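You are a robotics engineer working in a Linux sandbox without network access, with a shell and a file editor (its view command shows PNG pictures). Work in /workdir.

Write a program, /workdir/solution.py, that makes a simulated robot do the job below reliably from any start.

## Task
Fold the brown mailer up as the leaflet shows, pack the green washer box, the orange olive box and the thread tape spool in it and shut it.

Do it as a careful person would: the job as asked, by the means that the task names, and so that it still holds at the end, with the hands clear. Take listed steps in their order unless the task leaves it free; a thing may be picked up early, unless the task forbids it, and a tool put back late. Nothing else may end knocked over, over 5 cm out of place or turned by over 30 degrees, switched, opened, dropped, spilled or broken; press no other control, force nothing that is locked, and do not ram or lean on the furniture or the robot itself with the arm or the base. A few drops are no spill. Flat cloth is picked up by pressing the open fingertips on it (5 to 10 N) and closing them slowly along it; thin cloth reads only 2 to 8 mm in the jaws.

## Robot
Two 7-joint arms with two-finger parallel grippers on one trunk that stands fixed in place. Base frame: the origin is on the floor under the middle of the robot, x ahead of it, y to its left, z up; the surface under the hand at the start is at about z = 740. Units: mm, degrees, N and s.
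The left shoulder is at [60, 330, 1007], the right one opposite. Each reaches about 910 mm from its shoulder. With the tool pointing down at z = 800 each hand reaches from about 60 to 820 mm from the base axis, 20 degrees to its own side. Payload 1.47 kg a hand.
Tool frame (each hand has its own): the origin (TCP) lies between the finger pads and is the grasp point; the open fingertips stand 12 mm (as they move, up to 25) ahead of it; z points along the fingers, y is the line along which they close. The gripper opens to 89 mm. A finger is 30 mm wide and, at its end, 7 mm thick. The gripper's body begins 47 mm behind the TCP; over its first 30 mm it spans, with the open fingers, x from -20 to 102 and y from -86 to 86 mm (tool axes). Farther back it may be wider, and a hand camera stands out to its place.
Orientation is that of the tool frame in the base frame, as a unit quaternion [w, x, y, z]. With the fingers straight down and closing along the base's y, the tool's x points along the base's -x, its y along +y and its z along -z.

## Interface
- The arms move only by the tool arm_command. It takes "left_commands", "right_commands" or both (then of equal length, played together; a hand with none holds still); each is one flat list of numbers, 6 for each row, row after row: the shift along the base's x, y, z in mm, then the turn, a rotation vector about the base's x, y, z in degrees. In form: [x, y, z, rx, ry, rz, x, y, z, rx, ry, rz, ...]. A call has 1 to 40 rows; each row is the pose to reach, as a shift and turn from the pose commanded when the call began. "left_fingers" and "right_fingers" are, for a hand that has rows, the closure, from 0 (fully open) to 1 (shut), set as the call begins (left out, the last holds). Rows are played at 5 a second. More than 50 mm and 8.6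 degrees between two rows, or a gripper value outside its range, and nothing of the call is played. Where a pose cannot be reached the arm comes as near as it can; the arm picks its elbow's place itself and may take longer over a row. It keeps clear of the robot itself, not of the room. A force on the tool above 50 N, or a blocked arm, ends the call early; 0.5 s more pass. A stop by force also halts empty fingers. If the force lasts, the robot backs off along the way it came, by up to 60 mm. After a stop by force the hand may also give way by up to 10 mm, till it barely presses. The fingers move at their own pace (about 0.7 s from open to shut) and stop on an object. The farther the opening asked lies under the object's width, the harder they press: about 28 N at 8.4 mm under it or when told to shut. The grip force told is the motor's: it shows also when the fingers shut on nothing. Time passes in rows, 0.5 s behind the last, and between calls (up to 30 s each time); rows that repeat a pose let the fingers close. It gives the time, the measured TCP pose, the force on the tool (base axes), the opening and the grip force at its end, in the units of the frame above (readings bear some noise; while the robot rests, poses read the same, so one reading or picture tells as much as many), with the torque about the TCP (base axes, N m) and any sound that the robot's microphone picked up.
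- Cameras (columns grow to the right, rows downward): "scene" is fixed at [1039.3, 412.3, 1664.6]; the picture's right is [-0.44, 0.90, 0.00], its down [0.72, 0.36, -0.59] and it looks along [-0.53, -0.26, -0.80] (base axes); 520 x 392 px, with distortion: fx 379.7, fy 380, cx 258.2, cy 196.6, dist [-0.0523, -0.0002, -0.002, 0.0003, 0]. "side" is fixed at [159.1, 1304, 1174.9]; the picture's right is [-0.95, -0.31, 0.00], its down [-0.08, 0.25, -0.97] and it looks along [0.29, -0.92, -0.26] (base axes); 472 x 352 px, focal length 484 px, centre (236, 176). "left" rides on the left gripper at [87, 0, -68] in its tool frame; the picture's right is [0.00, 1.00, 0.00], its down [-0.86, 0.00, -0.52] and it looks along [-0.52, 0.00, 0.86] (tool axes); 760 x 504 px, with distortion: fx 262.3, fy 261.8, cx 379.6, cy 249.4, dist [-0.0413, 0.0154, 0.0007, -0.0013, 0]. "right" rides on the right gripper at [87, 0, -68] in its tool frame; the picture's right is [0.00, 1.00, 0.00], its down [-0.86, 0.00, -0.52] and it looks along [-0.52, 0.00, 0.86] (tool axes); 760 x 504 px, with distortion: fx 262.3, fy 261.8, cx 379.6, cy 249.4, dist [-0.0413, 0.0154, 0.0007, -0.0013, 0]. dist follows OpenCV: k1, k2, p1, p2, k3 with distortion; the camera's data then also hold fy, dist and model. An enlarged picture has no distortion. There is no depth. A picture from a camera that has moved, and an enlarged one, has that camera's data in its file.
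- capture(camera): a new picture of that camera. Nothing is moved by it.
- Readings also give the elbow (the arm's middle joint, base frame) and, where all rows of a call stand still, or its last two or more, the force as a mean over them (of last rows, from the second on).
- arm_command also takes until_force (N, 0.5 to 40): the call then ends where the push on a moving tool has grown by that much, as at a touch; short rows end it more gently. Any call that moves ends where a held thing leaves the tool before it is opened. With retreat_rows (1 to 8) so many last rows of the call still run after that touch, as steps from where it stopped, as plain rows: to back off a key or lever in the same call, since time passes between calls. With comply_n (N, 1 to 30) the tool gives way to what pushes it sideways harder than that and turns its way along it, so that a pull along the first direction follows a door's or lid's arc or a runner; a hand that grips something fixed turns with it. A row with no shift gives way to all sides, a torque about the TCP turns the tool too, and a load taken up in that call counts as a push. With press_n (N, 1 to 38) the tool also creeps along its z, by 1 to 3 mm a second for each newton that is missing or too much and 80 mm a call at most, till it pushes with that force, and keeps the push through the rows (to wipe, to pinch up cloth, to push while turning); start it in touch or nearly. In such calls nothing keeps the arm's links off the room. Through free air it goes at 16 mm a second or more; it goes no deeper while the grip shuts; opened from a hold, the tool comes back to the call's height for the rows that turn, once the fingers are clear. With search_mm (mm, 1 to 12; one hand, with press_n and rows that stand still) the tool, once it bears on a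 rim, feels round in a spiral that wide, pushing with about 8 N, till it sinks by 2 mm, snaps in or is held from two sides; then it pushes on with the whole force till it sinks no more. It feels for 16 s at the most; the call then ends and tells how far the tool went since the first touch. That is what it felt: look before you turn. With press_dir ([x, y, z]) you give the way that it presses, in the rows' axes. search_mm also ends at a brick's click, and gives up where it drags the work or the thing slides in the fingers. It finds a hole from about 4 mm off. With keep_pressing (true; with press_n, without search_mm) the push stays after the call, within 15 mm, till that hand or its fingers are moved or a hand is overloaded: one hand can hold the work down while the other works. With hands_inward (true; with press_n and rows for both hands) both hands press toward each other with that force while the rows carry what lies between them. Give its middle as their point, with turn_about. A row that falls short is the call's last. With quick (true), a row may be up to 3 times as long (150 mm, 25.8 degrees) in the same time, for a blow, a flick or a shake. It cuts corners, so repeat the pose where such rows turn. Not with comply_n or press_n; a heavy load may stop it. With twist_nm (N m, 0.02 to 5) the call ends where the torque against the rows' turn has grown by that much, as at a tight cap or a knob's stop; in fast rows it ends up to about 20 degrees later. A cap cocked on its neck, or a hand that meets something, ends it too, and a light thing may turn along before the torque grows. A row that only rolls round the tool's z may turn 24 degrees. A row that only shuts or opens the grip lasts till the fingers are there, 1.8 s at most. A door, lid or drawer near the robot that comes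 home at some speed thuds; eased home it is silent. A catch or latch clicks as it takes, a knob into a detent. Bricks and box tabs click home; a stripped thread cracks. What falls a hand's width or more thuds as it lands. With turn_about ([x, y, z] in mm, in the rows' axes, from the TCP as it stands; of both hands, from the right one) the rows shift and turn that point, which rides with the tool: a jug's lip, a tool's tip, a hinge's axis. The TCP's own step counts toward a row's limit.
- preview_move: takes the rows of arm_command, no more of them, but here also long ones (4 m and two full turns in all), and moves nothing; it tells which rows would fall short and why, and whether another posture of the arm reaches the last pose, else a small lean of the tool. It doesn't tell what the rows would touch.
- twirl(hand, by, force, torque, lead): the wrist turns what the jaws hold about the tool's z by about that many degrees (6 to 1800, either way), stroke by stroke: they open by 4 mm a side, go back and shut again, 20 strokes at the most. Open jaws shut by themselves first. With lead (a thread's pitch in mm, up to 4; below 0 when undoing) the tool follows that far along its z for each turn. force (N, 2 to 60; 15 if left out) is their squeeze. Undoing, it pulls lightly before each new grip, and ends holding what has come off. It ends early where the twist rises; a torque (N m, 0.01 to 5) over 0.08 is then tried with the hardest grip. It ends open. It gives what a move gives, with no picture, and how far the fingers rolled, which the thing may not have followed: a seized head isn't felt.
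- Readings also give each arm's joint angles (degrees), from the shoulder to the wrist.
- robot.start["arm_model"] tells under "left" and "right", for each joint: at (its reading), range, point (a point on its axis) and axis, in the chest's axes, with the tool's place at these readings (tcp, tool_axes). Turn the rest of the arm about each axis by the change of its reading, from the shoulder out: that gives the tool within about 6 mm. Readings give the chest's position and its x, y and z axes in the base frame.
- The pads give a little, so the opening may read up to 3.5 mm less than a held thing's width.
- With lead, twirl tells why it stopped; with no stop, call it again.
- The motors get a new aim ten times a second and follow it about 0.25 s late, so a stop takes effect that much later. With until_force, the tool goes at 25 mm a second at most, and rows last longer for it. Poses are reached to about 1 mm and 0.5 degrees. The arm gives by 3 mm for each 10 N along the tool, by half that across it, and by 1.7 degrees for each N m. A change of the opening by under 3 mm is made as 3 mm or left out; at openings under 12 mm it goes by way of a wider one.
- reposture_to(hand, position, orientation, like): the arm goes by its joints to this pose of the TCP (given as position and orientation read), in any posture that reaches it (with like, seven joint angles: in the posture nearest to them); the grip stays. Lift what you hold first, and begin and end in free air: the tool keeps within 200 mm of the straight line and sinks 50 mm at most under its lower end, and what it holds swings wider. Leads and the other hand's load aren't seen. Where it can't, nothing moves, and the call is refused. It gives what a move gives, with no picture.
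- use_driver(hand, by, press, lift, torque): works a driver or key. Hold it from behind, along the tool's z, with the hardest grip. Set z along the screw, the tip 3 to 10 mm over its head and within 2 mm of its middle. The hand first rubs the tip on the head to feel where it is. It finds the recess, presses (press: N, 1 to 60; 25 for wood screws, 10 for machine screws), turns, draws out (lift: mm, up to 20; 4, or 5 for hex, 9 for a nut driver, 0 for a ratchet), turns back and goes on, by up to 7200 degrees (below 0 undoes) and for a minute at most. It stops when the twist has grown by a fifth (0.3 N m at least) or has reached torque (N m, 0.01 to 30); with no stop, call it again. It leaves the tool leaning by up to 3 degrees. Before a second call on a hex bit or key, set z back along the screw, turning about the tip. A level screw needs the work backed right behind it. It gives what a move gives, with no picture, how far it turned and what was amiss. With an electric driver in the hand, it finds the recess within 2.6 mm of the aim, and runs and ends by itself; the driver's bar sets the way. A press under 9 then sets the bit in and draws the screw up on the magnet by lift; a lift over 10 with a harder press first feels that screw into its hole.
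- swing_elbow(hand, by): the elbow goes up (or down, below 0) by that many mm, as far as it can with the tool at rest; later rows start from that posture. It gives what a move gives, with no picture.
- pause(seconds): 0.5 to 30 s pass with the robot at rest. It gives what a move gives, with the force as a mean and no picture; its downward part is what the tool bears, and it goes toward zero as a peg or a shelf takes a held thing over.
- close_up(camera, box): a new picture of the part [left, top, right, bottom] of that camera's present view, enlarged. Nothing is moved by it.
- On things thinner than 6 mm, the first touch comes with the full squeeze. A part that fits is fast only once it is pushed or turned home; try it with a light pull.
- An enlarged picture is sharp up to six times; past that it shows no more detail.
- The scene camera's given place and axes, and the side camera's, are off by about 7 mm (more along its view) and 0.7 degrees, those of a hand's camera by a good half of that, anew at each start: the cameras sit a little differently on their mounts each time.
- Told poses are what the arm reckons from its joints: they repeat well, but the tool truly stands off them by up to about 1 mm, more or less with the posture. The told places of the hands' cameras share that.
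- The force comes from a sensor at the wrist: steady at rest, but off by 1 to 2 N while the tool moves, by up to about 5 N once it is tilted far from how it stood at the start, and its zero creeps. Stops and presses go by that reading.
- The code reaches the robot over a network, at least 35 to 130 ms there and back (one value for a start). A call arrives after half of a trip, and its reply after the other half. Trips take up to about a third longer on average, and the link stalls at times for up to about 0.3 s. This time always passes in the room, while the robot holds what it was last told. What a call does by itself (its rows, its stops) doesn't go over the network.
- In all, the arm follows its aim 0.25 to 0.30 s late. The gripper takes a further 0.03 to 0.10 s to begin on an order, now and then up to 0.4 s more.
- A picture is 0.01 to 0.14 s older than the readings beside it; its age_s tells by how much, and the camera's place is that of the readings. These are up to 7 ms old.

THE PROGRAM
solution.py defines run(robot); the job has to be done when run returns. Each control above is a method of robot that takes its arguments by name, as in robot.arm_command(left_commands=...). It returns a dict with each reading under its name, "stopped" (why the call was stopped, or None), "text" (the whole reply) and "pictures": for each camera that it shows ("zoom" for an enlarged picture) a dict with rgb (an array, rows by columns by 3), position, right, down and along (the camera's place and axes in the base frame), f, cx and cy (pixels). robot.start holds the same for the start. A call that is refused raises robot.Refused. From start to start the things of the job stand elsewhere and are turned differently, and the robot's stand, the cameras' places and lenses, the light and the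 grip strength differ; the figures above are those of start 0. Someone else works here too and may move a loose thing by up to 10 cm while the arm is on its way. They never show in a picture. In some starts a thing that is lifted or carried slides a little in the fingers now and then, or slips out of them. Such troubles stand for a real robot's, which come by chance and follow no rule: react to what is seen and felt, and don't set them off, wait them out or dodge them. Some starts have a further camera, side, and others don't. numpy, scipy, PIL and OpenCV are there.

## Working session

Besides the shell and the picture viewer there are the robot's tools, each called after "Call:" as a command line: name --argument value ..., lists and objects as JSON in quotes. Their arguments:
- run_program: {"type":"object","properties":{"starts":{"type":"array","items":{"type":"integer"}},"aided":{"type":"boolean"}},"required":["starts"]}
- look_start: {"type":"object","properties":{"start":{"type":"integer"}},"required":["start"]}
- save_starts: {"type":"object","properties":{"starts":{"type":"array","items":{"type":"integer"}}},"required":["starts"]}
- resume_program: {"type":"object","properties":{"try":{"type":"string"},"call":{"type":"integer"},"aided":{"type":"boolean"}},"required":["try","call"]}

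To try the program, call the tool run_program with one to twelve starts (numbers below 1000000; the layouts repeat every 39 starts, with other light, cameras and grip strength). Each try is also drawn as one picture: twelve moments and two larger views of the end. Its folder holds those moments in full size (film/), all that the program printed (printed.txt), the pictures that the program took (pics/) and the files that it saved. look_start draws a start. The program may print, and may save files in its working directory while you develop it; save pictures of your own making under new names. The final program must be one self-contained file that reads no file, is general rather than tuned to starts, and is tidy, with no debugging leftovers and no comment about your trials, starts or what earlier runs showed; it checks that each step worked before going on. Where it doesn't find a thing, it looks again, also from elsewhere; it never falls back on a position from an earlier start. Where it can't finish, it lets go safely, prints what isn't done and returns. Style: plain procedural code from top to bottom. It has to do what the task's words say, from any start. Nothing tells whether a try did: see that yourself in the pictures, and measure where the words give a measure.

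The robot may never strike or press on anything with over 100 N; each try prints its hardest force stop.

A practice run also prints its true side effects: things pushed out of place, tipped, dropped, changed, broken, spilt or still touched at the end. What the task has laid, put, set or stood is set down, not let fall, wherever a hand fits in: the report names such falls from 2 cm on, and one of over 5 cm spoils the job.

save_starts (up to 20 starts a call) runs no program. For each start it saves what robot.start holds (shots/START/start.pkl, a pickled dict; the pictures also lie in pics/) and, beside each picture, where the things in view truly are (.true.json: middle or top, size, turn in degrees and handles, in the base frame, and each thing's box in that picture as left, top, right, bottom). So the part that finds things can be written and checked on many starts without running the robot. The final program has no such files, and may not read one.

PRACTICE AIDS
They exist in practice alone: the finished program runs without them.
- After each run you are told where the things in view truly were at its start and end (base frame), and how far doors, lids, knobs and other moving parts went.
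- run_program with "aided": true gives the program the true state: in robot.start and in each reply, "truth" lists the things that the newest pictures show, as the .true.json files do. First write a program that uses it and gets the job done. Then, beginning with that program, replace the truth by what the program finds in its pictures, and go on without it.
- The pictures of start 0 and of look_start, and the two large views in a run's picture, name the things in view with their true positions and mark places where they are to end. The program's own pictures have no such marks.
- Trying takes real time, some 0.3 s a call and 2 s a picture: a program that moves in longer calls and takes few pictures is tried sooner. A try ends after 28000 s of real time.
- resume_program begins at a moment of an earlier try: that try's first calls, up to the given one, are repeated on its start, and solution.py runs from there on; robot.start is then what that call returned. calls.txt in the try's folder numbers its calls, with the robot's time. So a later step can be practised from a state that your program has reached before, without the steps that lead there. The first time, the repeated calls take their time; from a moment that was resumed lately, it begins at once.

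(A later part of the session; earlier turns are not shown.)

Call:
run_program --starts '[40,42,43,44,45,47,48,49,50,52,53,77]' --aided true

```text
start 40: the program did not end by itself; ended at 302 s after 159 calls; force stops 0; side effects: none; picture: runs/042_start40/film.png
truly, at the start (base frame, mm): brown mailer middle [626.0, -73.0, 741.0], turned 91.0 degrees; green washer box middle [619.0, 235.0, 748.0], turned -5.0 degrees; brown mailer inside top [622.0, -73.0, 743.0], turned 91.0 degrees; orange olive box middle [496.0, 157.0, 748.0], turned 46.0 degrees; thread tape spool middle [568.0, -460.0, 748.0], turned 63.0 degrees; brown mailer left lid wing middle [449.0, -185.0, 741.0], turned to 0.0 degrees (shut 90.0, open 0.0); brown mailer left back ear middle [539.0, -190.0, 741.0], turned to 0.0 degrees (shut 90.0, open 0.0); brown mailer left outer wall middle [629.0, -201.0, 741.0], turned to -0.0 degrees (shut 90.0, open 0.0); brown mailer lid middle [446.0, -77.0, 741.0], turned to -0.0 degrees (shut 90.0, open 0.0); brown mailer left wall top middle [630.0, -239.0, 741.0], turned to 0.0 degrees (shut 90.0, open 0.0); brown mailer back wall middle [535.0, -75.0, 741.0], turned to -0.0 degrees (shut 90.0, open 0.0); brown mailer left inner wall middle [631.0, -276.0, 741.0], turned to 0.0 degrees (shut 90.0, open 0.0); brown mailer right inner wall middle [621.0, 130.0, 741.0], turned to 0.0 degrees (shut 90.0, open 0.0); brown mailer tuck flap middle [360.0, -80.0, 741.0], turned to -0.0 degrees (shut 90.0, open 0.0); brown mailer right back ear middle [533.0, 40.0, 741.0], turned to 0.0 degrees (shut 90.0, open 0.0); brown mailer right wall top middle [622.0, 93.0, 741.0], turned to 0.0 degrees (shut 90.0, open 0.0)
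truly, at the end (base frame, mm): brown mailer middle [491.0, -2.0, 742.0], turned -90.0 degrees; green washer box middle [637.0, 333.0, 748.0], turned -4.0 degrees; brown mailer inside top [495.0, -2.0, 743.0], turned -90.0 degrees; orange olive box middle [528.0, 408.0, 748.0], turned 46.0 degrees; thread tape spool middle [568.0, -460.0, 748.0], turned 63.0 degrees; brown mailer left front ear middle [446.0, 91.0, 781.0], turned to 82.0 degrees (shut 90.0, open 0.0); brown mailer front wall middle [423.0, -2.0, 774.0], turned to 70.3 degrees (shut 90.0, open 0.0); brown mailer left back ear middle [544.0, 96.0, 782.0], turned to 72.7 degrees (shut 90.0, open 0.0); brown mailer left outer wall middle [490.0, 126.0, 742.0], turned to 0.0 degrees (shut 90.0, open 0.0); brown mailer back wall middle [566.0, -2.0, 771.0], turned to 57.7 degrees (shut 90.0, open 0.0); brown mailer right front ear middle [423.0, -117.0, 773.0], turned to -1.2 degrees (shut 90.0, open 0.0); brown mailer left wall top middle [490.0, 164.0, 742.0], turned to 0.0 degrees (shut 90.0, open 0.0); brown mailer lid middle [614.0, -1.0, 846.0], turned to -0.5 degrees (shut 90.0, open 0.0); brown mailer left lid wing middle [613.0, 106.0, 846.0], turned to 1.3 degrees (shut 90.0, open 0.0); brown mailer right lid wing middle [615.0, -109.0, 846.0], turned to 0.1 degrees (shut 90.0, open 0.0); brown mailer left inner wall middle [490.0, 201.0, 742.0], turned to -0.0 degrees (shut 90.0, open 0.0)
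truly, parts that move: brown mailer left lid wing turns from 90 (shut) to 0 (open) degrees: 0 at the start, 0 to 1.3 on the way, 1.3 at the end; brown mailer left back ear turns from 90 (shut) to 0 (open) degrees: 0 at the start, -4.4 to 139.1 on the way, 72.7 at the end; brown mailer left outer wall turns from 90 (shut) to 0 (open) degrees: -0 at the start, -0 to 0.5 on the way, 0 at the end; brown mailer lid turns from 90 (shut) to 0 (open) degrees: -0 at the start, -6.5 to 1.7 on the way, -0.5 at the end; brown mailer left wall top turns from 90 (shut) to 0 (open) degrees: 0 at the start, 0 to 0 on the way, 0 at the end; brown mailer back wall turns from 90 (shut) to 0 (open) degrees: -0 at the start, -0 to 116.5 on the way, 57.7 at the end; brown mailer left inner wall turns from 90 (shut) to 0 (open) degrees: 0 at the start, 0 to 0 on the way, -0 at the end; brown mailer right inner wall turns from 90 (shut) to 0 (open) degrees: 0 at the start, 0 to 0.1 on the way, 0.1 at the end
t t=123.5 [522.  15. -90.]
@ mailer t=128.2 match 0.98 [ 497.7   17.4 -111. ] ERR [-0.6  0.3  0. ]
pegs t=136.3 | l tip [-155.4  -80.1   -2. ] err [ 0.2 -0.   0.3] 0.3d F [ 0.6  0.4 -0.3] op 0.0 | r tip [155.4  80.2  -2.4] err [-0.1  0.1 -0.1] 0.1d F [-0.   0.4 -0.2] op 0.0
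steered t=143.5 | l tip [-120.6 -100.1   -2.1] err [-0.3  0.3  0.2] 0.3d F [-0.6  0.6  1.1] op 0.0 | r tip [106.3 147.6   0.2] err [-0.7  0.1  2.5] 0.3d F [ 1.5 -1.4  4.2] op 0.0
@ meant t=145.9 [522.  15. -90.]
@ mailer t=151.3 match 0.96 [514.2  14.  -92.2] ERR [-0.8 -0.   0.1]
@ mailer t=158.2 match 0.96 [514.7  14.  -92.2] ERR [-0.1  0.   0.1]
@ calibrated t=158.2 [514.8  14.  -92.2] ERR [-0.1  0.1  0.1] edge 432.0 mounts [[1.4, 1.2, 1.9, -0.2, 0.2, -0.2], [1.3, -6.0, 7.6, -0.6, -0.1, -0.4]]
#raise call=87 t=158.2
nulled t=172.2 | l tip [-30.4  95.1   5.6] err [ 1.9  4.1 15. ] 1.1d F [-2.5 -1.  20.5] op 61.6
@ mailer t=177.4 match 0.93 [515.8  14.6 -92.1] ERR [1.  0.9 0.2]
gripped t=189.5 | l tip [-29.6  94.4   5.6] err [0.1 0.3 0. ] 0.2d F [-2.5 -0.6 21. ] op 61.6 | r tip [ 34.3  -5.  138.2] err [-0.7 -1.5  3.2] 0.2d F [ 1.3 -3.   4.1] op 2.7
   !! ['stopped in row 1 (left hand): the held thing left the tool; the commanded pose is now the measured one']
down t=202.9 | r tip [ 34.3 -56.   39.4] err [-0.6  0.2  4.6] 0.8d F [-0.3 -0.   0.9] op 2.7
raised   ANG bawa=35 frwa=88 ([517.0, 13.0, 742.0], -92.0, 1)
@ mailer t=217.2 match 0.84 [490.8 -20.3 -82.2] ERR [-0.4  0.3  0. ] bawa=32/33
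grip t=226.0 | l tip [-102.9  162.5   65.7] err [ 0.3 -0.2  0.1] 0.3d F [-0.   2.5 -1.6] op 3.0
page t=235.0 | l tip [-104.5  -35.6   86. ] err [-1.3  3.2  4.4] 1.7d F [-1.2  4.5  5.9] op 3.0 | r tip [ 33.3 -82.8  30. ] err [-0.3 -1.2  3.3] 0.7d F [ 2.  -3.5 -1.9] op 3.0
page   ANG frwa=50 Lbaea=-4 li=-6 ([489.0, -21.0, 742.0], -82.0, 0)
walls   ANG  ([490.0, -2.0, 741.0], -90.0, 0)
@ mailer t=252.7 match 0.98 [490.1  -1.4 -89.8] ERR [-0.1  0.5  0.2] frwa=71/70 bawa=60 li=0
@ mailer t=259.1 match 0.95 [490.   -1.4 -89.8] ERR [-0.3  0.5  0.2] frwa=71/70 bawa=60/61 li=1/-1
grip t=262.9 | r tip [ 42.1 -58.7  35.6] err [0.1 0.1 0.8] 0.2d F [0.1 0.3 0.3] op 2.7
@ mailer t=263.9 match 0.96 [490.3  -1.8 -89.7] ERR [0.1 0.2 0.3] bawa=59/60
ear t=275.3 | l tip [-59.9  45.7  34. ] err [-0.6 -0.4  0.6] 0.2d F [ 1.6  1.1 -1.9] op 0.0
ear t=287.6 | l tip [-61.8 -32.7  22.9] err [0.  0.4 0.4] 0.4d F [-1.   0.6 -1. ] op 0.0
@ mailer t=298.0 match 0.87 [491.7  -2.4 -89.7] ERR [ 1.1 -0.4  0.2] frwa=71/70 bawa=58 li=-1

start 42: the program ran to its end; ended at 838 s after 386 calls; force stops 0; side effects: none; picture: runs/042_start42/film.png
truly, at the start (base frame, mm): brown mailer middle [549.0, -19.0, 741.0], turned -109.0 degrees; green washer box middle [493.0, 258.0, 748.0], turned -72.0 degrees; brown mailer inside top [552.0, -20.0, 743.0], turned -109.0 degrees; orange olive box middle [748.0, 134.0, 748.0], turned 124.0 degrees; thread tape spool middle [534.0, -356.0, 748.0], turned -61.0 degrees; brown mailer left front ear middle [502.0, 120.0, 741.0], turned to -0.0 degrees (shut 90.0, open 0.0); brown mailer left inner wall middle [616.0, 173.0, 741.0], turned to 0.0 degrees (shut 90.0, open 0.0); brown mailer left wall top middle [604.0, 138.0, 741.0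], turned to 0.0 degrees (shut 90.0, open 0.0); brown mailer left outer wall middle [591.0, 102.0, 741.0], turned to -0.0 degrees (shut 90.0, open 0.0); brown mailer front wall middle [463.0, 12.0, 741.0], turned to 0.0 degrees (shut 90.0, open 0.0); brown mailer right front ear middle [426.0, -97.0, 741.0], turned to -0.0 degrees (shut 90.0, open 0.0); brown mailer right wall top middle [493.0, -175.0, 741.0], turned to 0.0 degrees (shut 90.0, open 0.0); brown mailer right outer wall middle [506.0, -139.0, 741.0], turned to -0.0 degrees (shut 90.0, open 0.0); brown mailer right inner wall middle [481.0, -210.0, 741.0], turned to 0.0 degrees (shut 90.0, open 0.0); brown mailer left back ear middle [671.0, 60.0, 741.0], turned to 0.0 degrees (shut 90.0, open 0.0); brown mailer right back ear middle [595.0, -157.0, 741.0], turned to 0.0 degrees (shut 90.0, open 0.0)
truly, at the end (base frame, mm): brown mailer middle [436.0, -15.0, 741.0], turned -93.0 degrees; green washer box middle [465.0, -29.0, 751.0], turned 88.0 degrees; brown mailer inside top [440.0, -15.0, 743.0], turned -93.0 degrees; orange olive box middle [425.0, 29.0, 751.0], turned -2.0 degrees; thread tape spool middle [418.0, -37.0, 751.0], turned 30.0 degrees; brown mailer left wall top middle [440.0, 76.0, 811.0], turned to 89.6 degrees (shut 90.0, open 0.0); brown mailer left outer wall middle [440.0, 79.0, 776.0], turned to 89.6 degrees (shut 90.0, open 0.0); brown mailer left lid wing middle [441.0, 66.0, 783.0], turned to 92.7 degrees (shut 90.0, open 0.0); brown mailer left front ear middle [409.0, 77.0, 775.0], turned to 89.5 degrees (shut 90.0, open 0.0); brown mailer left inner wall middle [440.0, 72.0, 777.0], turned to 89.8 degrees (shut 90.0, open 0.0); brown mailer right wall top middle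 [432.0, -105.0, 811.0], turned to 89.8 degrees (shut 90.0, open 0.0); brown mailer left back ear middle [471.0, 74.0, 774.0], turned to 89.5 degrees (shut 90.0, open 0.0); brown mailer right outer wall middle [432.0, -108.0, 776.0], turned to 89.6 degrees (shut 90.0, open 0.0); brown mailer right lid wing middle [434.0, -95.0, 783.0], turned to 93.7 degrees (shut 90.0, open 0.0); brown mailer right inner wall middle [432.0, -101.0, 777.0], turned to 89.6 degrees (shut 90.0, open 0.0); brown mailer right front ear middle [400.0, -103.0, 775.0], turned to 89.5 degrees (shut 90.0, open 0.0)
truly, parts that move: brown mailer left front ear turns from 90 (shut) to 0 (open) degrees: -0 at the start, -1.9 to 154.1 on the way, 89.5 at the end; brown mailer left inner wall turns from 90 (shut) to 0 (open) degrees: 0 at the start, 0 to 108.2 on the way, 89.8 at the end; brown mailer left wall top turns from 90 (shut) to 0 (open) degrees: 0 at the start, 0 to 99.3 on the way, 89.6 at the end; brown mailer left outer wall turns from 90 (shut) to 0 (open) degrees: -0 at the start, -0 to 90.4 on the way, 89.6 at the end; brown mailer front wall turns from 90 (shut) to 0 (open) degrees: 0 at the start, -0.1 to 136.7 on the way, 89.2 at the end; brown mailer right front ear turns from 90 (shut) to 0 (open) degrees: -0 at the start, -1.9 to 154.2 on the way, 89.5 at the end; brown mailer right wall top turns from 90 (shut) to 0 (open) degrees: 0 at the start, 0 to 99.4 on the way, 89.8 at the end; brown mailer right outer wall turns from 90 (shut) to 0 (open) degrees: -0 at the start, -0 to 90.4 on the way, 89.6 at the end

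start 43: the program ran to its end; ended at 799 s after 372 calls; force stops 0; side effects: none; picture: runs/042_start43/film.png
truly, at the start (base frame, mm): brown mailer middle [531.0, 43.0, 741.0], turned -119.0 degrees; green washer box middle [458.0, 383.0, 748.0], turned 31.0 degrees; brown mailer inside top [535.0, 41.0, 743.0], turned -119.0 degrees; orange olive box middle [779.0, 275.0, 748.0], turned -159.0 degrees; thread tape spool middle [621.0, -317.0, 748.0], turned 121.0 degrees; brown mailer right wall top middle [451.0, -102.0, 741.0], turned to 0.0 degrees (shut 90.0, open 0.0); brown mailer right inner wall middle [433.0, -134.0, 741.0], turned to 0.0 degrees (shut 90.0, open 0.0); brown mailer right outer wall middle [469.0, -69.0, 741.0], turned to -0.0 degrees (shut 90.0, open 0.0); brown mailer right back ear middle [554.0, -101.0, 741.0], turned to 0.0 degrees (shut 90.0, open 0.0); brown mailer right front ear middle [397.0, -14.0, 741.0], turned to -0.0 degrees (shut 90.0, open 0.0); brown mailer right lid wing middle [637.0, -138.0, 741.0], turned to 0.0 degrees (shut 90.0, open 0.0); brown mailer back wall middle [611.0, -1.0, 741.0], turned to -0.0 degrees (shut 90.0, open 0.0); brown mailer front wall middle [452.0, 87.0, 741.0], turned to 0.0 degrees (shut 90.0, open 0.0); brown mailer left front ear middle [509.0, 187.0, 741.0], turned to -0.0 degrees (shut 90.0, open 0.0); brown mailer lid middle [689.0, -44.0, 741.0], turned to -0.0 degrees (shut 90.0, open 0.0); brown mailer left outer wall middle [594.0, 155.0, 741.0], turned to -0.0 degrees (shut 90.0, open 0.0)
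truly, at the end (base frame, mm): brown mailer middle [436.0, -14.0, 741.0], turned -93.0 degrees; green washer box middle [464.0, -28.0, 751.0], turned -93.0 degrees; brown mailer inside top [440.0, -14.0, 743.0], turned -93.0 degrees; orange olive box middle [425.0, 32.0, 751.0], turned -3.0 degrees; thread tape spool middle [418.0, -36.0, 751.0], turned -153.0 degrees; brown mailer left wall top middle [440.0, 76.0, 811.0], turned to 89.4 degrees (shut 90.0, open 0.0); brown mailer left outer wall middle [440.0, 79.0, 776.0], turned to 89.6 degrees (shut 90.0, open 0.0); brown mailer left lid wing middle [441.0, 67.0, 783.0], turned to 92.3 degrees (shut 90.0, open 0.0); brown mailer left front ear middle [408.0, 78.0, 775.0], turned to 89.5 degrees (shut 90.0, open 0.0); brown mailer left inner wall middle [440.0, 72.0, 777.0], turned to 90.0 degrees (shut 90.0, open 0.0); brown mailer right wall top middle [431.0, -104.0, 811.0], turned to 88.7 degrees (shut 90.0, open 0.0); brown mailer left back ear middle [471.0, 74.0, 774.0], turned to 89.5 degrees (shut 90.0, open 0.0); brown mailer right outer wall middle [431.0, -107.0, 776.0], turned to 89.6 degrees (shut 90.0, open 0.0); brown mailer right lid wing middle [433.0, -95.0, 783.0], turned to 92.9 degrees (shut 90.0, open 0.0); brown mailer right inner wall middle [431.0, -100.0, 777.0], turned to 90.7 degrees (shut 90.0, open 0.0); brown mailer right front ear middle [400.0, -103.0, 775.0], turned to 89.5 degrees (shut 90.0, open 0.0)
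truly, parts that move: brown mailer right wall top turns from 90 (shut) to 0 (open) degrees: 0 at the start, 0 to 99.3 on the way, 88.7 at the end; brown mailer right inner wall turns from 90 (shut) to 0 (open) degrees: 0 at the start, 0 to 110.3 on the way, 90.7 at the end; brown mailer right outer wall turns from 90 (shut) to 0 (open) degrees: -0 at the start, -0 to 90.4 on the way, 89.6 at the end; brown mailer right back ear turns from 90 (shut) to 0 (open) degrees: 0 at the start, -1.1 to 143.2 on the way, 89.5 at the end; brown mailer right front ear turns from 90 (shut) to 0 (open) degrees: -0 at the start, -1.7 to 156.6 on the way, 89.5 at the end; brown mailer right lid wing turns from 90 (shut) to 0 (open) degrees: 0 at the start, -0.6 to 166.1 on the way, 92.9 at the end; brown mailer back wall turns from 90 (shut) to 0 (open) degrees: -0 at the start, -0 to 116.5 on the way, 91.1 at the end; brown mailer front wall turns from 90 (shut) to 0 (open) degrees: 0 at the start, -0.1 to 136.5 on the way, 89.2 at the end

start 44: the simulator could not run this start; take another

start 45: the program ran to its end; ended at 813 s after 383 calls; force stops 0; side effects: none; picture: runs/042_start45/film.png
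truly, at the start (base frame, mm): brown mailer middle [520.0, -64.0, 741.0], turned -102.0 degrees; green washer box middle [707.0, 197.0, 748.0], turned 38.0 degrees; brown mailer inside top [524.0, -65.0, 743.0], turned -102.0 degrees; orange olive box middle [633.0, 304.0, 748.0], turned -132.0 degrees; thread tape spool middle [544.0, -348.0, 748.0], turned 42.0 degrees; brown mailer right front ear middle [408.0, -158.0, 741.0], turned to -0.0 degrees (shut 90.0, open 0.0); brown mailer right outer wall middle [493.0, -190.0, 741.0], turned to -0.0 degrees (shut 90.0, open 0.0); brown mailer right wall top middle [485.0, -227.0, 741.0], turned to 0.0 degrees (shut 90.0, open 0.0); brown mailer right inner wall middle [478.0, -263.0, 741.0], turned to 0.0 degrees (shut 90.0, open 0.0); brown mailer left front ear middle [456.0, 67.0, 741.0], turned to -0.0 degrees (shut 90.0, open 0.0); brown mailer front wall middle [431.0, -46.0, 741.0], turned to 0.0 degrees (shut 90.0, open 0.0); brown mailer right back ear middle [584.0, -196.0, 741.0], turned to 0.0 degrees (shut 90.0, open 0.0); brown mailer left inner wall middle [562.0, 134.0, 741.0], turned to 0.0 degrees (shut 90.0, open 0.0); brown mailer left wall top middle [554.0, 98.0, 741.0], turned to 0.0 degrees (shut 90.0, open 0.0); brown mailer left outer wall middle [546.0, 61.0, 741.0], turned to -0.0 degrees (shut 90.0, open 0.0); brown mailer back wall middle [609.0, -83.0, 741.0], turned to -0.0 degrees (shut 90.0, open 0.0)
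truly, at the end (base frame, mm): brown mailer middle [436.0, -14.0, 741.0], turned -93.0 degrees; green washer box middle [469.0, -26.0, 751.0], turned -92.0 degrees; brown mailer inside top [440.0, -14.0, 743.0], turned -93.0 degrees; orange olive box middle [423.0, 32.0, 751.0], turned 176.0 degrees; thread tape spool middle [420.0, -34.0, 751.0], turned 132.0 degrees; brown mailer left wall top middle [440.0, 77.0, 811.0], turned to 89.3 degrees (shut 90.0, open 0.0); brown mailer left outer wall middle [440.0, 80.0, 776.0], turned to 89.6 degrees (shut 90.0, open 0.0); brown mailer left lid wing middle [441.0, 67.0, 784.0], turned to 91.9 degrees (shut 90.0, open 0.0); brown mailer left front ear middle [408.0, 78.0, 775.0], turned to 89.5 degrees (shut 90.0, open 0.0); brown mailer left inner wall middle [440.0, 73.0, 777.0], turned to 90.1 degrees (shut 90.0, open 0.0); brown mailer right wall top middle [432.0, -104.0, 811.0], turned to 89.6 degrees (shut 90.0, open 0.0); brown mailer left back ear middle [471.0, 75.0, 774.0], turned to 89.5 degrees (shut 90.0, open 0.0); brown mailer right lid wing middle [433.0, -94.0, 784.0], turned to 92.9 degrees (shut 90.0, open 0.0); brown mailer right outer wall middle [432.0, -107.0, 776.0], turned to 89.6 degrees (shut 90.0, open 0.0); brown mailer right front ear middle [400.0, -102.0, 775.0], turned to 89.5 degrees (shut 90.0, open 0.0); brown mailer right inner wall middle [432.0, -100.0, 777.0], turned to 89.8 degrees (shut 90.0, open 0.0)
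truly, parts that move: brown mailer right front ear turns from 90 (shut) to 0 (open) degrees: -0 at the start, -1.6 to 157.6 on the way, 89.5 at the end; brown mailer right outer wall turns from 90 (shut) to 0 (open) degrees: -0 at the start, -0 to 90.4 on the way, 89.6 at the end; brown mailer right wall top turns from 90 (shut) to 0 (open) degrees: 0 at the start, 0 to 99.3 on the way, 89.6 at the end; brown mailer right inner wall turns from 90 (shut) to 0 (open) degrees: 0 at the start, 0 to 106.5 on the way, 89.8 at the end; brown mailer left front ear turns from 90 (shut) to 0 (open) degrees: -0 at the start, -1.6 to 155.1 on the way, 89.5 at the end; brown mailer front wall turns from 90 (shut) to 0 (open) degrees: 0 at the start, -0.1 to 136.4 on the way, 89.3 at the end; brown mailer right back ear turns from 90 (shut) to 0 (open) degrees: 0 at the start, -1.2 to 141.6 on the way, 89.5 at the end; brown mailer left inner wall turns from 90 (shut) to 0 (open) degrees: 0 at the start, 0 to 109.8 on the way, 90.1 at the end

start 47: the program ran to its end; ended at 792 s after 356 calls; force stops 0; side effects: none; picture: runs/042_start47/film.png
truly, at the start (base frame, mm): brown mailer middle [489.0, 69.0, 741.0], turned -85.0 degrees; green washer box middle [615.0, 315.0, 748.0], turned -24.0 degrees; brown mailer inside top [493.0, 69.0, 743.0], turned -85.0 degrees; orange olive box middle [511.0, 406.0, 748.0], turned -56.0 degrees; thread tape spool middle [578.0, -208.0, 748.0], turned -56.0 degrees; brown mailer right wall top middle [504.0, -96.0, 741.0], turned to 0.0 degrees (shut 90.0, open 0.0); brown mailer right outer wall middle [501.0, -59.0, 741.0], turned to -0.0 degrees (shut 90.0, open 0.0); brown mailer right front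 ear middle [410.0, -54.0, 741.0], turned to -0.0 degrees (shut 90.0, open 0.0); brown mailer right inner wall middle [507.0, -133.0, 741.0], turned to 0.0 degrees (shut 90.0, open 0.0); brown mailer right back ear middle [589.0, -38.0, 741.0], turned to 0.0 degrees (shut 90.0, open 0.0); brown mailer front wall middle [398.0, 61.0, 741.0], turned to 0.0 degrees (shut 90.0, open 0.0); brown mailer back wall middle [580.0, 77.0, 741.0], turned to -0.0 degrees (shut 90.0, open 0.0); brown mailer left front ear middle [389.0, 175.0, 741.0], turned to -0.0 degrees (shut 90.0, open 0.0); brown mailer left inner wall middle [470.0, 271.0, 741.0], turned to 0.0 degrees (shut 90.0, open 0.0); brown mailer left wall top middle [474.0, 234.0, 741.0], turned to 0.0 degrees (shut 90.0, open 0.0); brown mailer left outer wall middle [477.0, 196.0, 741.0], turned to -0.0 degrees (shut 90.0, open 0.0)
truly, at the end (base frame, mm): brown mailer middle [415.0, 0.0, 741.0], turned -90.0 degrees; green washer box middle [444.0, -11.0, 751.0], turned -89.0 degrees; brown mailer inside top [419.0, 0.0, 743.0], turned -90.0 degrees; orange olive box middle [401.0, 45.0, 751.0], turned 180.0 degrees; thread tape spool middle [398.0, -22.0, 751.0], turned 31.0 degrees; brown mailer left wall top middle [415.0, 90.0, 811.0], turned to 88.1 degrees (shut 90.0, open 0.0); brown mailer left outer wall middle [415.0, 93.0, 776.0], turned to 89.6 degrees (shut 90.0, open 0.0); brown mailer left lid wing middle [416.0, 81.0, 783.0], turned to 90.9 degrees (shut 90.0, open 0.0); brown mailer left front ear middle [383.0, 90.0, 775.0], turned to 89.5 degrees (shut 90.0, open 0.0); brown mailer right wall top middle [415.0, -90.0, 811.0], turned to 88.5 degrees (shut 90.0, open 0.0); brown mailer left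 inner wall middle [415.0, 86.0, 777.0], turned to 91.3 degrees (shut 90.0, open 0.0); brown mailer left back ear middle [446.0, 90.0, 774.0], turned to 89.5 degrees (shut 90.0, open 0.0); brown mailer right lid wing middle [417.0, -81.0, 783.0], turned to 92.7 degrees (shut 90.0, open 0.0); brown mailer right outer wall middle [415.0, -94.0, 776.0], turned to 89.6 degrees (shut 90.0, open 0.0); brown mailer right inner wall middle [415.0, -87.0, 777.0], turned to 90.9 degrees (shut 90.0, open 0.0); brown mailer right front ear middle [384.0, -90.0, 775.0], turned to 89.5 degrees (shut 90.0, open 0.0)
truly, parts that move: brown mailer right wall top turns from 90 (shut) to 0 (open) degrees: 0 at the start, 0 to 99.4 on the way, 88.5 at the end; brown mailer right outer wall turns from 90 (shut) to 0 (open) degrees: -0 at the start, -0.1 to 90.4 on the way, 89.6 at the end; brown mailer right front ear turns from 90 (shut) to 0 (open) degrees: -0 at the start, -1.4 to 155.6 on the way, 89.5 at the end; brown mailer right inner wall turns from 90 (shut) to 0 (open) degrees: 0 at the start, 0 to 107.8 on the way, 90.9 at the end; brown mailer right back ear turns from 90 (shut) to 0 (open) degrees: 0 at the start, -1.1 to 142.6 on the way, 89.5 at the end; brown mailer front wall turns from 90 (shut) to 0 (open) degrees: 0 at the start, -0.2 to 136.2 on the way, 89.2 at the end; brown mailer back wall turns from 90 (shut) to 0 (open) degrees: -0 at the start, -0 to 116.2 on the way, 91.1 at the end; brown mailer left front ear turns from 90 (shut) to 0 (open) degrees: -0 at the start, -1.4 to 155.3 on the way, 89.5 at the end

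start 48: the simulator could not run this start; take another

start 49: the program ran to its end; ended at 845 s after 396 calls; force stops 0; side effects: none; picture: runs/042_start49/film.png
truly, at the start (base frame, mm): brown mailer middle [453.0, 21.0, 741.0], turned -97.0 degrees; green washer box middle [405.0, 371.0, 748.0], turned -17.0 degrees; brown mailer inside top [457.0, 20.0, 743.0], turned -97.0 degrees; orange olive box middle [647.0, 237.0, 748.0], turned -110.0 degrees; thread tape spool middle [420.0, -300.0, 748.0], turned -117.0 degrees; brown mailer right front ear middle [350.0, -83.0, 741.0], turned to -0.0 degrees (shut 90.0, open 0.0); brown mailer left inner wall middle [477.0, 222.0, 741.0], turned to 0.0 degrees (shut 90.0, open 0.0); brown mailer right outer wall middle [438.0, -107.0, 741.0], turned to -0.0 degrees (shut 90.0, open 0.0); brown mailer right wall top middle [434.0, -144.0, 741.0], turned to 0.0 degrees (shut 90.0, open 0.0); brown mailer left wall top middle [472.0, 185.0, 741.0], turned to 0.0 degrees (shut 90.0, open 0.0); brown mailer right inner wall middle [429.0, -181.0, 741.0], turned to 0.0 degrees (shut 90.0, open 0.0); brown mailer front wall middle [363.0, 31.0, 741.0], turned to 0.0 degrees (shut 90.0, open 0.0); brown mailer left outer wall middle [468.0, 148.0, 741.0], turned to -0.0 degrees (shut 90.0, open 0.0); brown mailer right back ear middle [528.0, -104.0, 741.0], turned to 0.0 degrees (shut 90.0, open 0.0); brown mailer left front ear middle [377.0, 145.0, 741.0], turned to -0.0 degrees (shut 90.0, open 0.0); brown mailer back wall middle [543.0, 10.0, 741.0], turned to -0.0 degrees (shut 90.0, open 0.0)
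truly, at the end (base frame, mm): brown mailer middle [414.0, -1.0, 741.0], turned -90.0 degrees; green washer box middle [443.0, -13.0, 751.0], turned -89.0 degrees; brown mailer inside top [418.0, -1.0, 743.0], turned -90.0 degrees; orange olive box middle [399.0, 45.0, 751.0], turned -180.0 degrees; thread tape spool middle [398.0, -22.0, 751.0], turned -32.0 degrees; brown mailer left wall top middle [414.0, 89.0, 811.0], turned to 88.3 degrees (shut 90.0, open 0.0); brown mailer left outer wall middle [414.0, 93.0, 776.0], turned to 89.6 degrees (shut 90.0, open 0.0); brown mailer left lid wing middle [415.0, 80.0, 784.0], turned to 92.0 degrees (shut 90.0, open 0.0); brown mailer left front ear middle [382.0, 89.0, 775.0], turned to 89.5 degrees (shut 90.0, open 0.0); brown mailer left inner wall middle [414.0, 86.0, 777.0], turned to 91.1 degrees (shut 90.0, open 0.0); brown mailer right wall top middle [414.0, -91.0, 811.0], turned to 88.5 degrees (shut 90.0, open 0.0); brown mailer left back ear middle [445.0, 89.0, 774.0], turned to 89.5 degrees (shut 90.0, open 0.0); brown mailer right lid wing middle [415.0, -81.0, 784.0], turned to 93.7 degrees (shut 90.0, open 0.0); brown mailer right outer wall middle [414.0, -94.0, 776.0], turned to 89.6 degrees (shut 90.0, open 0.0); brown mailer right inner wall middle [414.0, -87.0, 777.0], turned to 90.9 degrees (shut 90.0, open 0.0); brown mailer right front ear middle [383.0, -91.0, 775.0], turned to 89.5 degrees (shut 90.0, open 0.0)
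truly, parts that move: brown mailer right front ear turns from 90 (shut) to 0 (open) degrees: -0 at the start, -1.6 to 154.9 on the way, 89.5 at the end; brown mailer left inner wall turns from 90 (shut) to 0 (open) degrees: 0 at the start, 0 to 109 on the way, 91.1 at the end; brown mailer right outer wall turns from 90 (shut) to 0 (open) degrees: -0 at the start, -0 to 90.4 on the way, 89.6 at the end; brown mailer right wall top turns from 90 (shut) to 0 (open) degrees: 0 at the start, 0 to 99.5 on the way, 88.5 at the end; brown mailer left wall top turns from 90 (shut) to 0 (open) degrees: 0 at the start, 0 to 98 on the way, 88.3 at the end; brown mailer right inner wall turns from 90 (shut) to 0 (open) degrees: 0 at the start, 0 to 108.6 on the way, 90.9 at the end; brown mailer front wall turns from 90 (shut) to 0 (open) degrees: 0 at the start, -0.1 to 136.6 on the way, 89.2 at the end; brown mailer left outer wall turns from 90 (shut) to 0 (open) degrees: -0 at the start, -0 to 90.4 on the way, 89.6 at the end

start 50: the program ran to its end; ended at 801 s after 369 calls; force stops 0; side effects: none; picture: runs/042_start50/film.png
truly, at the start (base frame, mm): brown mailer middle [589.0, 102.0, 741.0], turned -63.0 degrees; green washer box middle [511.0, 393.0, 748.0], turned 43.0 degrees; brown mailer inside top [592.0, 104.0, 743.0], turned -63.0 degrees; orange olive box middle [714.0, 420.0, 748.0], turned -170.0 degrees; thread tape spool middle [566.0, -216.0, 748.0], turned 134.0 degrees; brown mailer right front ear middle [562.0, -41.0, 741.0], turned to -0.0 degrees (shut 90.0, open 0.0); brown mailer front wall middle [508.0, 61.0, 741.0], turned to 0.0 degrees (shut 90.0, open 0.0); brown mailer right outer wall middle [647.0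, -12.0, 741.0], turned to -0.0 degrees (shut 90.0, open 0.0); brown mailer right wall top middle [664.0, -45.0, 741.0], turned to 0.0 degrees (shut 90.0, open 0.0); brown mailer right inner wall middle [681.0, -79.0, 741.0], turned to 0.0 degrees (shut 90.0, open 0.0); brown mailer left front ear middle [456.0, 164.0, 741.0], turned to -0.0 degrees (shut 90.0, open 0.0); brown mailer left inner wall middle [496.0, 283.0, 741.0], turned to 0.0 degrees (shut 90.0, open 0.0); brown mailer left wall top middle [513.0, 250.0, 741.0], turned to 0.0 degrees (shut 90.0, open 0.0); brown mailer left outer wall middle [530.0, 216.0, 741.0], turned to -0.0 degrees (shut 90.0, open 0.0); brown mailer right back ear middle [721.0, 41.0, 741.0], turned to 0.0 degrees (shut 90.0, open 0.0); brown mailer left back ear middle [616.0, 246.0, 741.0], turned to 0.0 degrees (shut 90.0, open 0.0)
truly, at the end (base frame, mm): brown mailer middle [487.0, -44.0, 741.0], turned -99.0 degrees; green washer box middle [515.0, -60.0, 751.0], turned -97.0 degrees; brown mailer inside top [491.0, -45.0, 743.0], turned -99.0 degrees; orange olive box middle [480.0, 2.0, 751.0], turned -10.0 degrees; thread tape spool middle [468.0, -64.0, 751.0], turned -149.0 degrees; brown mailer left wall top middle [501.0, 45.0, 811.0], turned to 88.3 degrees (shut 90.0, open 0.0); brown mailer left outer wall middle [501.0, 48.0, 776.0], turned to 89.6 degrees (shut 90.0, open 0.0); brown mailer left lid wing middle [500.0, 35.0, 784.0], turned to 93.4 degrees (shut 90.0, open 0.0); brown mailer left front ear middle [469.0, 50.0, 775.0], turned to 89.5 degrees (shut 90.0, open 0.0); brown mailer left inner wall middle [500.0, 41.0, 777.0], turned to 91.1 degrees (shut 90.0, open 0.0); brown mailer right wall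 top middle [474.0, -133.0, 811.0], turned to 88.2 degrees (shut 90.0, open 0.0); brown mailer left back ear middle [531.0, 40.0, 774.0], turned to 89.5 degrees (shut 90.0, open 0.0); brown mailer right lid wing middle [476.0, -124.0, 784.0], turned to 93.2 degrees (shut 90.0, open 0.0); brown mailer right outer wall middle [474.0, -137.0, 776.0], turned to 89.6 degrees (shut 90.0, open 0.0); brown mailer right front ear middle [443.0, -129.0, 775.0], turned to 89.5 degrees (shut 90.0, open 0.0); brown mailer right inner wall middle [475.0, -130.0, 777.0], turned to 91.2 degrees (shut 90.0, open 0.0)
truly, parts that move: brown mailer right front ear turns from 90 (shut) to 0 (open) degrees: -0 at the start, -1.6 to 157.7 on the way, 89.5 at the end; brown mailer front wall turns from 90 (shut) to 0 (open) degrees: 0 at the start, -0.1 to 136.3 on the way, 89.2 at the end; brown mailer right outer wall turns from 90 (shut) to 0 (open) degrees: -0 at the start, -0 to 90.4 on the way, 89.6 at the end; brown mailer right wall top turns from 90 (shut) to 0 (open) degrees: 0 at the start, 0 to 99.4 on the way, 88.2 at the end; brown mailer right inner wall turns from 90 (shut) to 0 (open) degrees: 0 at the start, 0 to 109.6 on the way, 91.2 at the end; brown mailer left front ear turns from 90 (shut) to 0 (open) degrees: -0 at the start, -1.6 to 156 on the way, 89.5 at the end; brown mailer left inner wall turns from 90 (shut) to 0 (open) degrees: 0 at the start, 0 to 107.6 on the way, 91.1 at the end; brown mailer left wall top turns from 90 (shut) to 0 (open) degrees: 0 at the start, 0 to 99.4 on the way, 88.3 at the end

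start 52: the simulator could not run this start; take another

start 53: the program ran to its end; ended at 824 s after 371 calls; force stops 0; side effects: none; picture: runs/042_start53/film.png
truly, at the start (base frame, mm): brown mailer middle [555.0, -43.0, 741.0], turned -109.0 degrees; green washer box middle [510.0, 220.0, 748.0], turned 59.0 degrees; brown mailer inside top [559.0, -44.0, 743.0], turned -109.0 degrees; orange olive box middle [762.0, 121.0, 748.0], turned 136.0 degrees; thread tape spool middle [663.0, -297.0, 748.0], turned -171.0 degrees; brown mailer right front ear middle [433.0, -123.0, 741.0], turned to -0.0 degrees (shut 90.0, open 0.0); brown mailer right wall top middle [501.0, -200.0, 741.0], turned to 0.0 degrees (shut 90.0, open 0.0); brown mailer right inner wall middle [489.0, -235.0, 741.0], turned to 0.0 degrees (shut 90.0, open 0.0); brown mailer right outer wall middle [514.0, -164.0, 741.0], turned to -0.0 degrees (shut 90.0, open 0.0); brown mailer left front ear middle [507.0, 95.0, 741.0], turned to -0.0 degrees (shut 90.0, open 0.0); brown mailer front wall middle [469.0, -14.0, 741.0], turned to 0.0 degrees (shut 90.0, open 0.0); brown mailer right back ear middle [603.0, -181.0, 741.0], turned to 0.0 degrees (shut 90.0, open 0.0); brown mailer left wall top middle [609.0, 114.0, 741.0], turned to 0.0 degrees (shut 90.0, open 0.0); brown mailer left outer wall middle [596.0, 78.0, 741.0], turned to -0.0 degrees (shut 90.0, open 0.0); brown mailer left inner wall middle [621.0, 149.0, 741.0], turned to 0.0 degrees (shut 90.0, open 0.0); brown mailer back wall middle [641.0, -73.0, 741.0], turned to -0.0 degrees (shut 90.0, open 0.0)
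truly, at the end (base frame, mm): brown mailer middle [488.0, -46.0, 741.0], turned -99.0 degrees; green washer box middle [520.0, -64.0, 751.0], turned -99.0 degrees; brown mailer inside top [492.0, -46.0, 743.0], turned -99.0 degrees; orange olive box middle [483.0, -2.0, 751.0], turned -9.0 degrees; thread tape spool middle [468.0, -69.0, 751.0], turned -91.0 degrees; brown mailer left wall top middle [501.0, 44.0, 811.0], turned to 89.3 degrees (shut 90.0, open 0.0); brown mailer left outer wall middle [502.0, 47.0, 776.0], turned to 89.6 degrees (shut 90.0, open 0.0); brown mailer left lid wing middle [502.0, 34.0, 783.0], turned to 92.4 degrees (shut 90.0, open 0.0); brown mailer left front ear middle [470.0, 48.0, 775.0], turned to 89.5 degrees (shut 90.0, open 0.0); brown mailer left inner wall middle [501.0, 40.0, 777.0], turned to 90.1 degrees (shut 90.0, open 0.0); brown mailer left back ear middle [532.0, 39.0, 774.0], turned to 89.5 degrees (shut 90.0, open 0.0); brown mailer right wall top middle [474.0, -135.0, 811.0], turned to 88.6 degrees (shut 90.0, open 0.0); brown mailer right outer wall middle [474.0, -138.0, 776.0], turned to 89.6 degrees (shut 90.0, open 0.0); brown mailer right lid wing middle [477.0, -126.0, 783.0], turned to 92.9 degrees (shut 90.0, open 0.0); brown mailer right inner wall middle [475.0, -131.0, 777.0], turned to 90.8 degrees (shut 90.0, open 0.0); brown mailer right front ear middle [443.0, -130.0, 775.0], turned to 89.5 degrees (shut 90.0, open 0.0)
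truly, parts that move: brown mailer right front ear turns from 90 (shut) to 0 (open) degrees: -0 at the start, -1.5 to 157.2 on the way, 89.5 at the end; brown mailer right wall top turns from 90 (shut) to 0 (open) degrees: 0 at the start, 0 to 99.5 on the way, 88.6 at the end; brown mailer right inner wall turns from 90 (shut) to 0 (open) degrees: 0 at the start, 0 to 108.6 on the way, 90.8 at the end; brown mailer right outer wall turns from 90 (shut) to 0 (open) degrees: -0 at the start, -0 to 90.4 on the way, 89.6 at the end; brown mailer left front ear turns from 90 (shut) to 0 (open) degrees: -0 at the start, -1.5 to 158.5 on the way, 89.5 at the end; brown mailer front wall turns from 90 (shut) to 0 (open) degrees: 0 at the start, 0 to 136.3 on the way, 89.3 at the end; brown mailer right back ear turns from 90 (shut) to 0 (open) degrees: 0 at the start, -1.2 to 141.8 on the way, 89.5 at the end; brown mailer left wall top turns from 90 (shut) to 0 (open) degrees: 0 at the start, 0 to 99.4 on the way, 89.3 at the end

start 77: the program ran to its end; ended at 854 s after 376 calls; force stops 0; side effects: none; picture: runs/042_start77/film.png
truly, at the start (base frame, mm): brown mailer middle [545.0, 97.0, 741.0], turned -84.0 degrees; green washer box middle [799.0, 259.0, 748.0], turned 115.0 degrees; brown mailer inside top [549.0, 97.0, 743.0], turned -84.0 degrees; orange olive box middle [632.0, 382.0, 748.0], turned -143.0 degrees; thread tape spool middle [688.0, -271.0, 748.0], turned -86.0 degrees; brown mailer left front ear middle [444.0, 203.0, 741.0], turned to -0.0 degrees (shut 90.0, open 0.0); brown mailer right front ear middle [467.0, -27.0, 741.0], turned to -0.0 degrees (shut 90.0, open 0.0); brown mailer right inner wall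 middle [565.0, -105.0, 741.0], turned to 0.0 degrees (shut 90.0, open 0.0); brown mailer right wall top middle [561.0, -68.0, 741.0], turned to 0.0 degrees (shut 90.0, open 0.0); brown mailer left wall top middle [529.0, 262.0, 741.0], turned to 0.0 degrees (shut 90.0, open 0.0); brown mailer left outer wall middle [532.0, 224.0, 741.0], turned to -0.0 degrees (shut 90.0, open 0.0); brown mailer left inner wall middle [525.0, 299.0, 741.0], turned to 0.0 degrees (shut 90.0, open 0.0); brown mailer right outer wall middle [558.0, -31.0, 741.0], turned to -0.0 degrees (shut 90.0, open 0.0); brown mailer front wall middle [455.0, 88.0, 741.0], turned to 0.0 degrees (shut 90.0, open 0.0); brown mailer left back ear middle [623.0, 220.0, 741.0], turned to 0.0 degrees (shut 90.0, open 0.0); brown mailer right back ear middle [646.0, -9.0, 741.0], turned to 0.0 degrees (shut 90.0, open 0.0)
truly, at the end (base frame, mm): brown mailer middle [488.0, -45.0, 741.0], turned -99.0 degrees; green washer box middle [517.0, -60.0, 751.0], turned -96.0 degrees; brown mailer inside top [492.0, -45.0, 743.0], turned -99.0 degrees; orange olive box middle [482.0, 2.0, 751.0], turned 170.0 degrees; thread tape spool middle [470.0, -64.0, 751.0], turned -3.0 degrees; brown mailer left wall top middle [502.0, 45.0, 811.0], turned to 89.1 degrees (shut 90.0, open 0.0); brown mailer left outer wall middle [503.0, 48.0, 776.0], turned to 89.6 degrees (shut 90.0, open 0.0); brown mailer left lid wing middle [502.0, 36.0, 784.0], turned to 91.3 degrees (shut 90.0, open 0.0); brown mailer left front ear middle [471.0, 49.0, 775.0], turned to 89.5 degrees (shut 90.0, open 0.0); brown mailer left inner wall middle [502.0, 41.0, 777.0], turned to 90.3 degrees (shut 90.0, open 0.0); brown mailer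 right wall top middle [475.0, -134.0, 811.0], turned to 89.5 degrees (shut 90.0, open 0.0); brown mailer left back ear middle [533.0, 40.0, 774.0], turned to 89.5 degrees (shut 90.0, open 0.0); brown mailer right lid wing middle [477.0, -124.0, 784.0], turned to 93.4 degrees (shut 90.0, open 0.0); brown mailer right outer wall middle [474.0, -137.0, 776.0], turned to 89.6 degrees (shut 90.0, open 0.0); brown mailer right front ear middle [443.0, -129.0, 775.0], turned to 89.5 degrees (shut 90.0, open 0.0); brown mailer right inner wall middle [475.0, -130.0, 777.0], turned to 89.9 degrees (shut 90.0, open 0.0)
truly, parts that move: brown mailer left front ear turns from 90 (shut) to 0 (open) degrees: -0 at the start, -1.7 to 156 on the way, 89.5 at the end; brown mailer right front ear turns from 90 (shut) to 0 (open) degrees: -0 at the start, -1.7 to 155.4 on the way, 89.5 at the end; brown mailer right inner wall turns from 90 (shut) to 0 (open) degrees: 0 at the start, 0 to 109.9 on the way, 89.9 at the end; brown mailer right wall top turns from 90 (shut) to 0 (open) degrees: 0 at the start, 0 to 99.5 on the way, 89.5 at the end; brown mailer left wall top turns from 90 (shut) to 0 (open) degrees: 0 at the start, 0 to 99.4 on the way, 89.1 at the end; brown mailer left outer wall turns from 90 (shut) to 0 (open) degrees: -0 at the start, -0.1 to 90.4 on the way, 89.6 at the end; brown mailer left inner wall turns from 90 (shut) to 0 (open) degrees: 0 at the start, 0 to 106.2 on the way, 90.3 at the end; brown mailer right outer wall turns from 90 (shut) to 0 (open) degrees: -0 at the start, -0 to 90.4 on the way, 89.6 at the end
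```

```bash
cd /workdir; free -m; cat /sys/fs/cgroup/memory.max /sys/fs/cgroup/memory.peak /sys/fs/cgroup/memory.events 2>/dev/null; df -h /workdir /tmp | cat; ls runs | grep ^042; ls -la runs/042_start40 | head -20; tail -3 runs/042_start40/calls.txt; for s in 44 48 52; do ls runs/042_start$s 2>/dev/null; done; du -sh runs
```

```text
               total        used        free      shared  buff/cache   available
Mem:            3984         364        3623          13         224        3620
Swap:              0           0           0
Filesystem      Size  Used Avail Use% Mounted on
/dev/vda        252G  4.4G   77G   6% /
/dev/vda        252G  4.4G   77G   6% /
042_start40
042_start42
042_start43
042_start44
042_start45
042_start47
042_start48
042_start49
042_start50
042_start52
042_start53
042_start77
total 2088
drwxr-xr-x  4 agent agent    4096 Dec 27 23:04 .
drwxr-xr-x 76 agent agent    4096 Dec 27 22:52 ..
-rw-r--r--  1 agent agent    3569 Jan  1  1970 calls.txt
drwxr-xr-x  2 agent agent    4096 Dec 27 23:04 film
-rw-r--r--  1 agent agent 1425580 Jan  1  1970 film.png
drwxr-xr-x  2 agent agent    4096 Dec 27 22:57 pics
-rw-r--r--  1 agent agent    4340 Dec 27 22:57 printed.txt
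-rw-r--r--  1 agent agent  609906 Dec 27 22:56 sheet.png
-rw-r--r--  1 agent agent   68252 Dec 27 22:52 solution.py
157 300.4 s reposture_to
158 302.2 s arm_command
159 302.3 s capture
pics
printed.txt
sheet.png
solution.py
pics
printed.txt
sheet.png
solution.py
pics
printed.txt
sheet.png
solution.py
2.6G	runs
```

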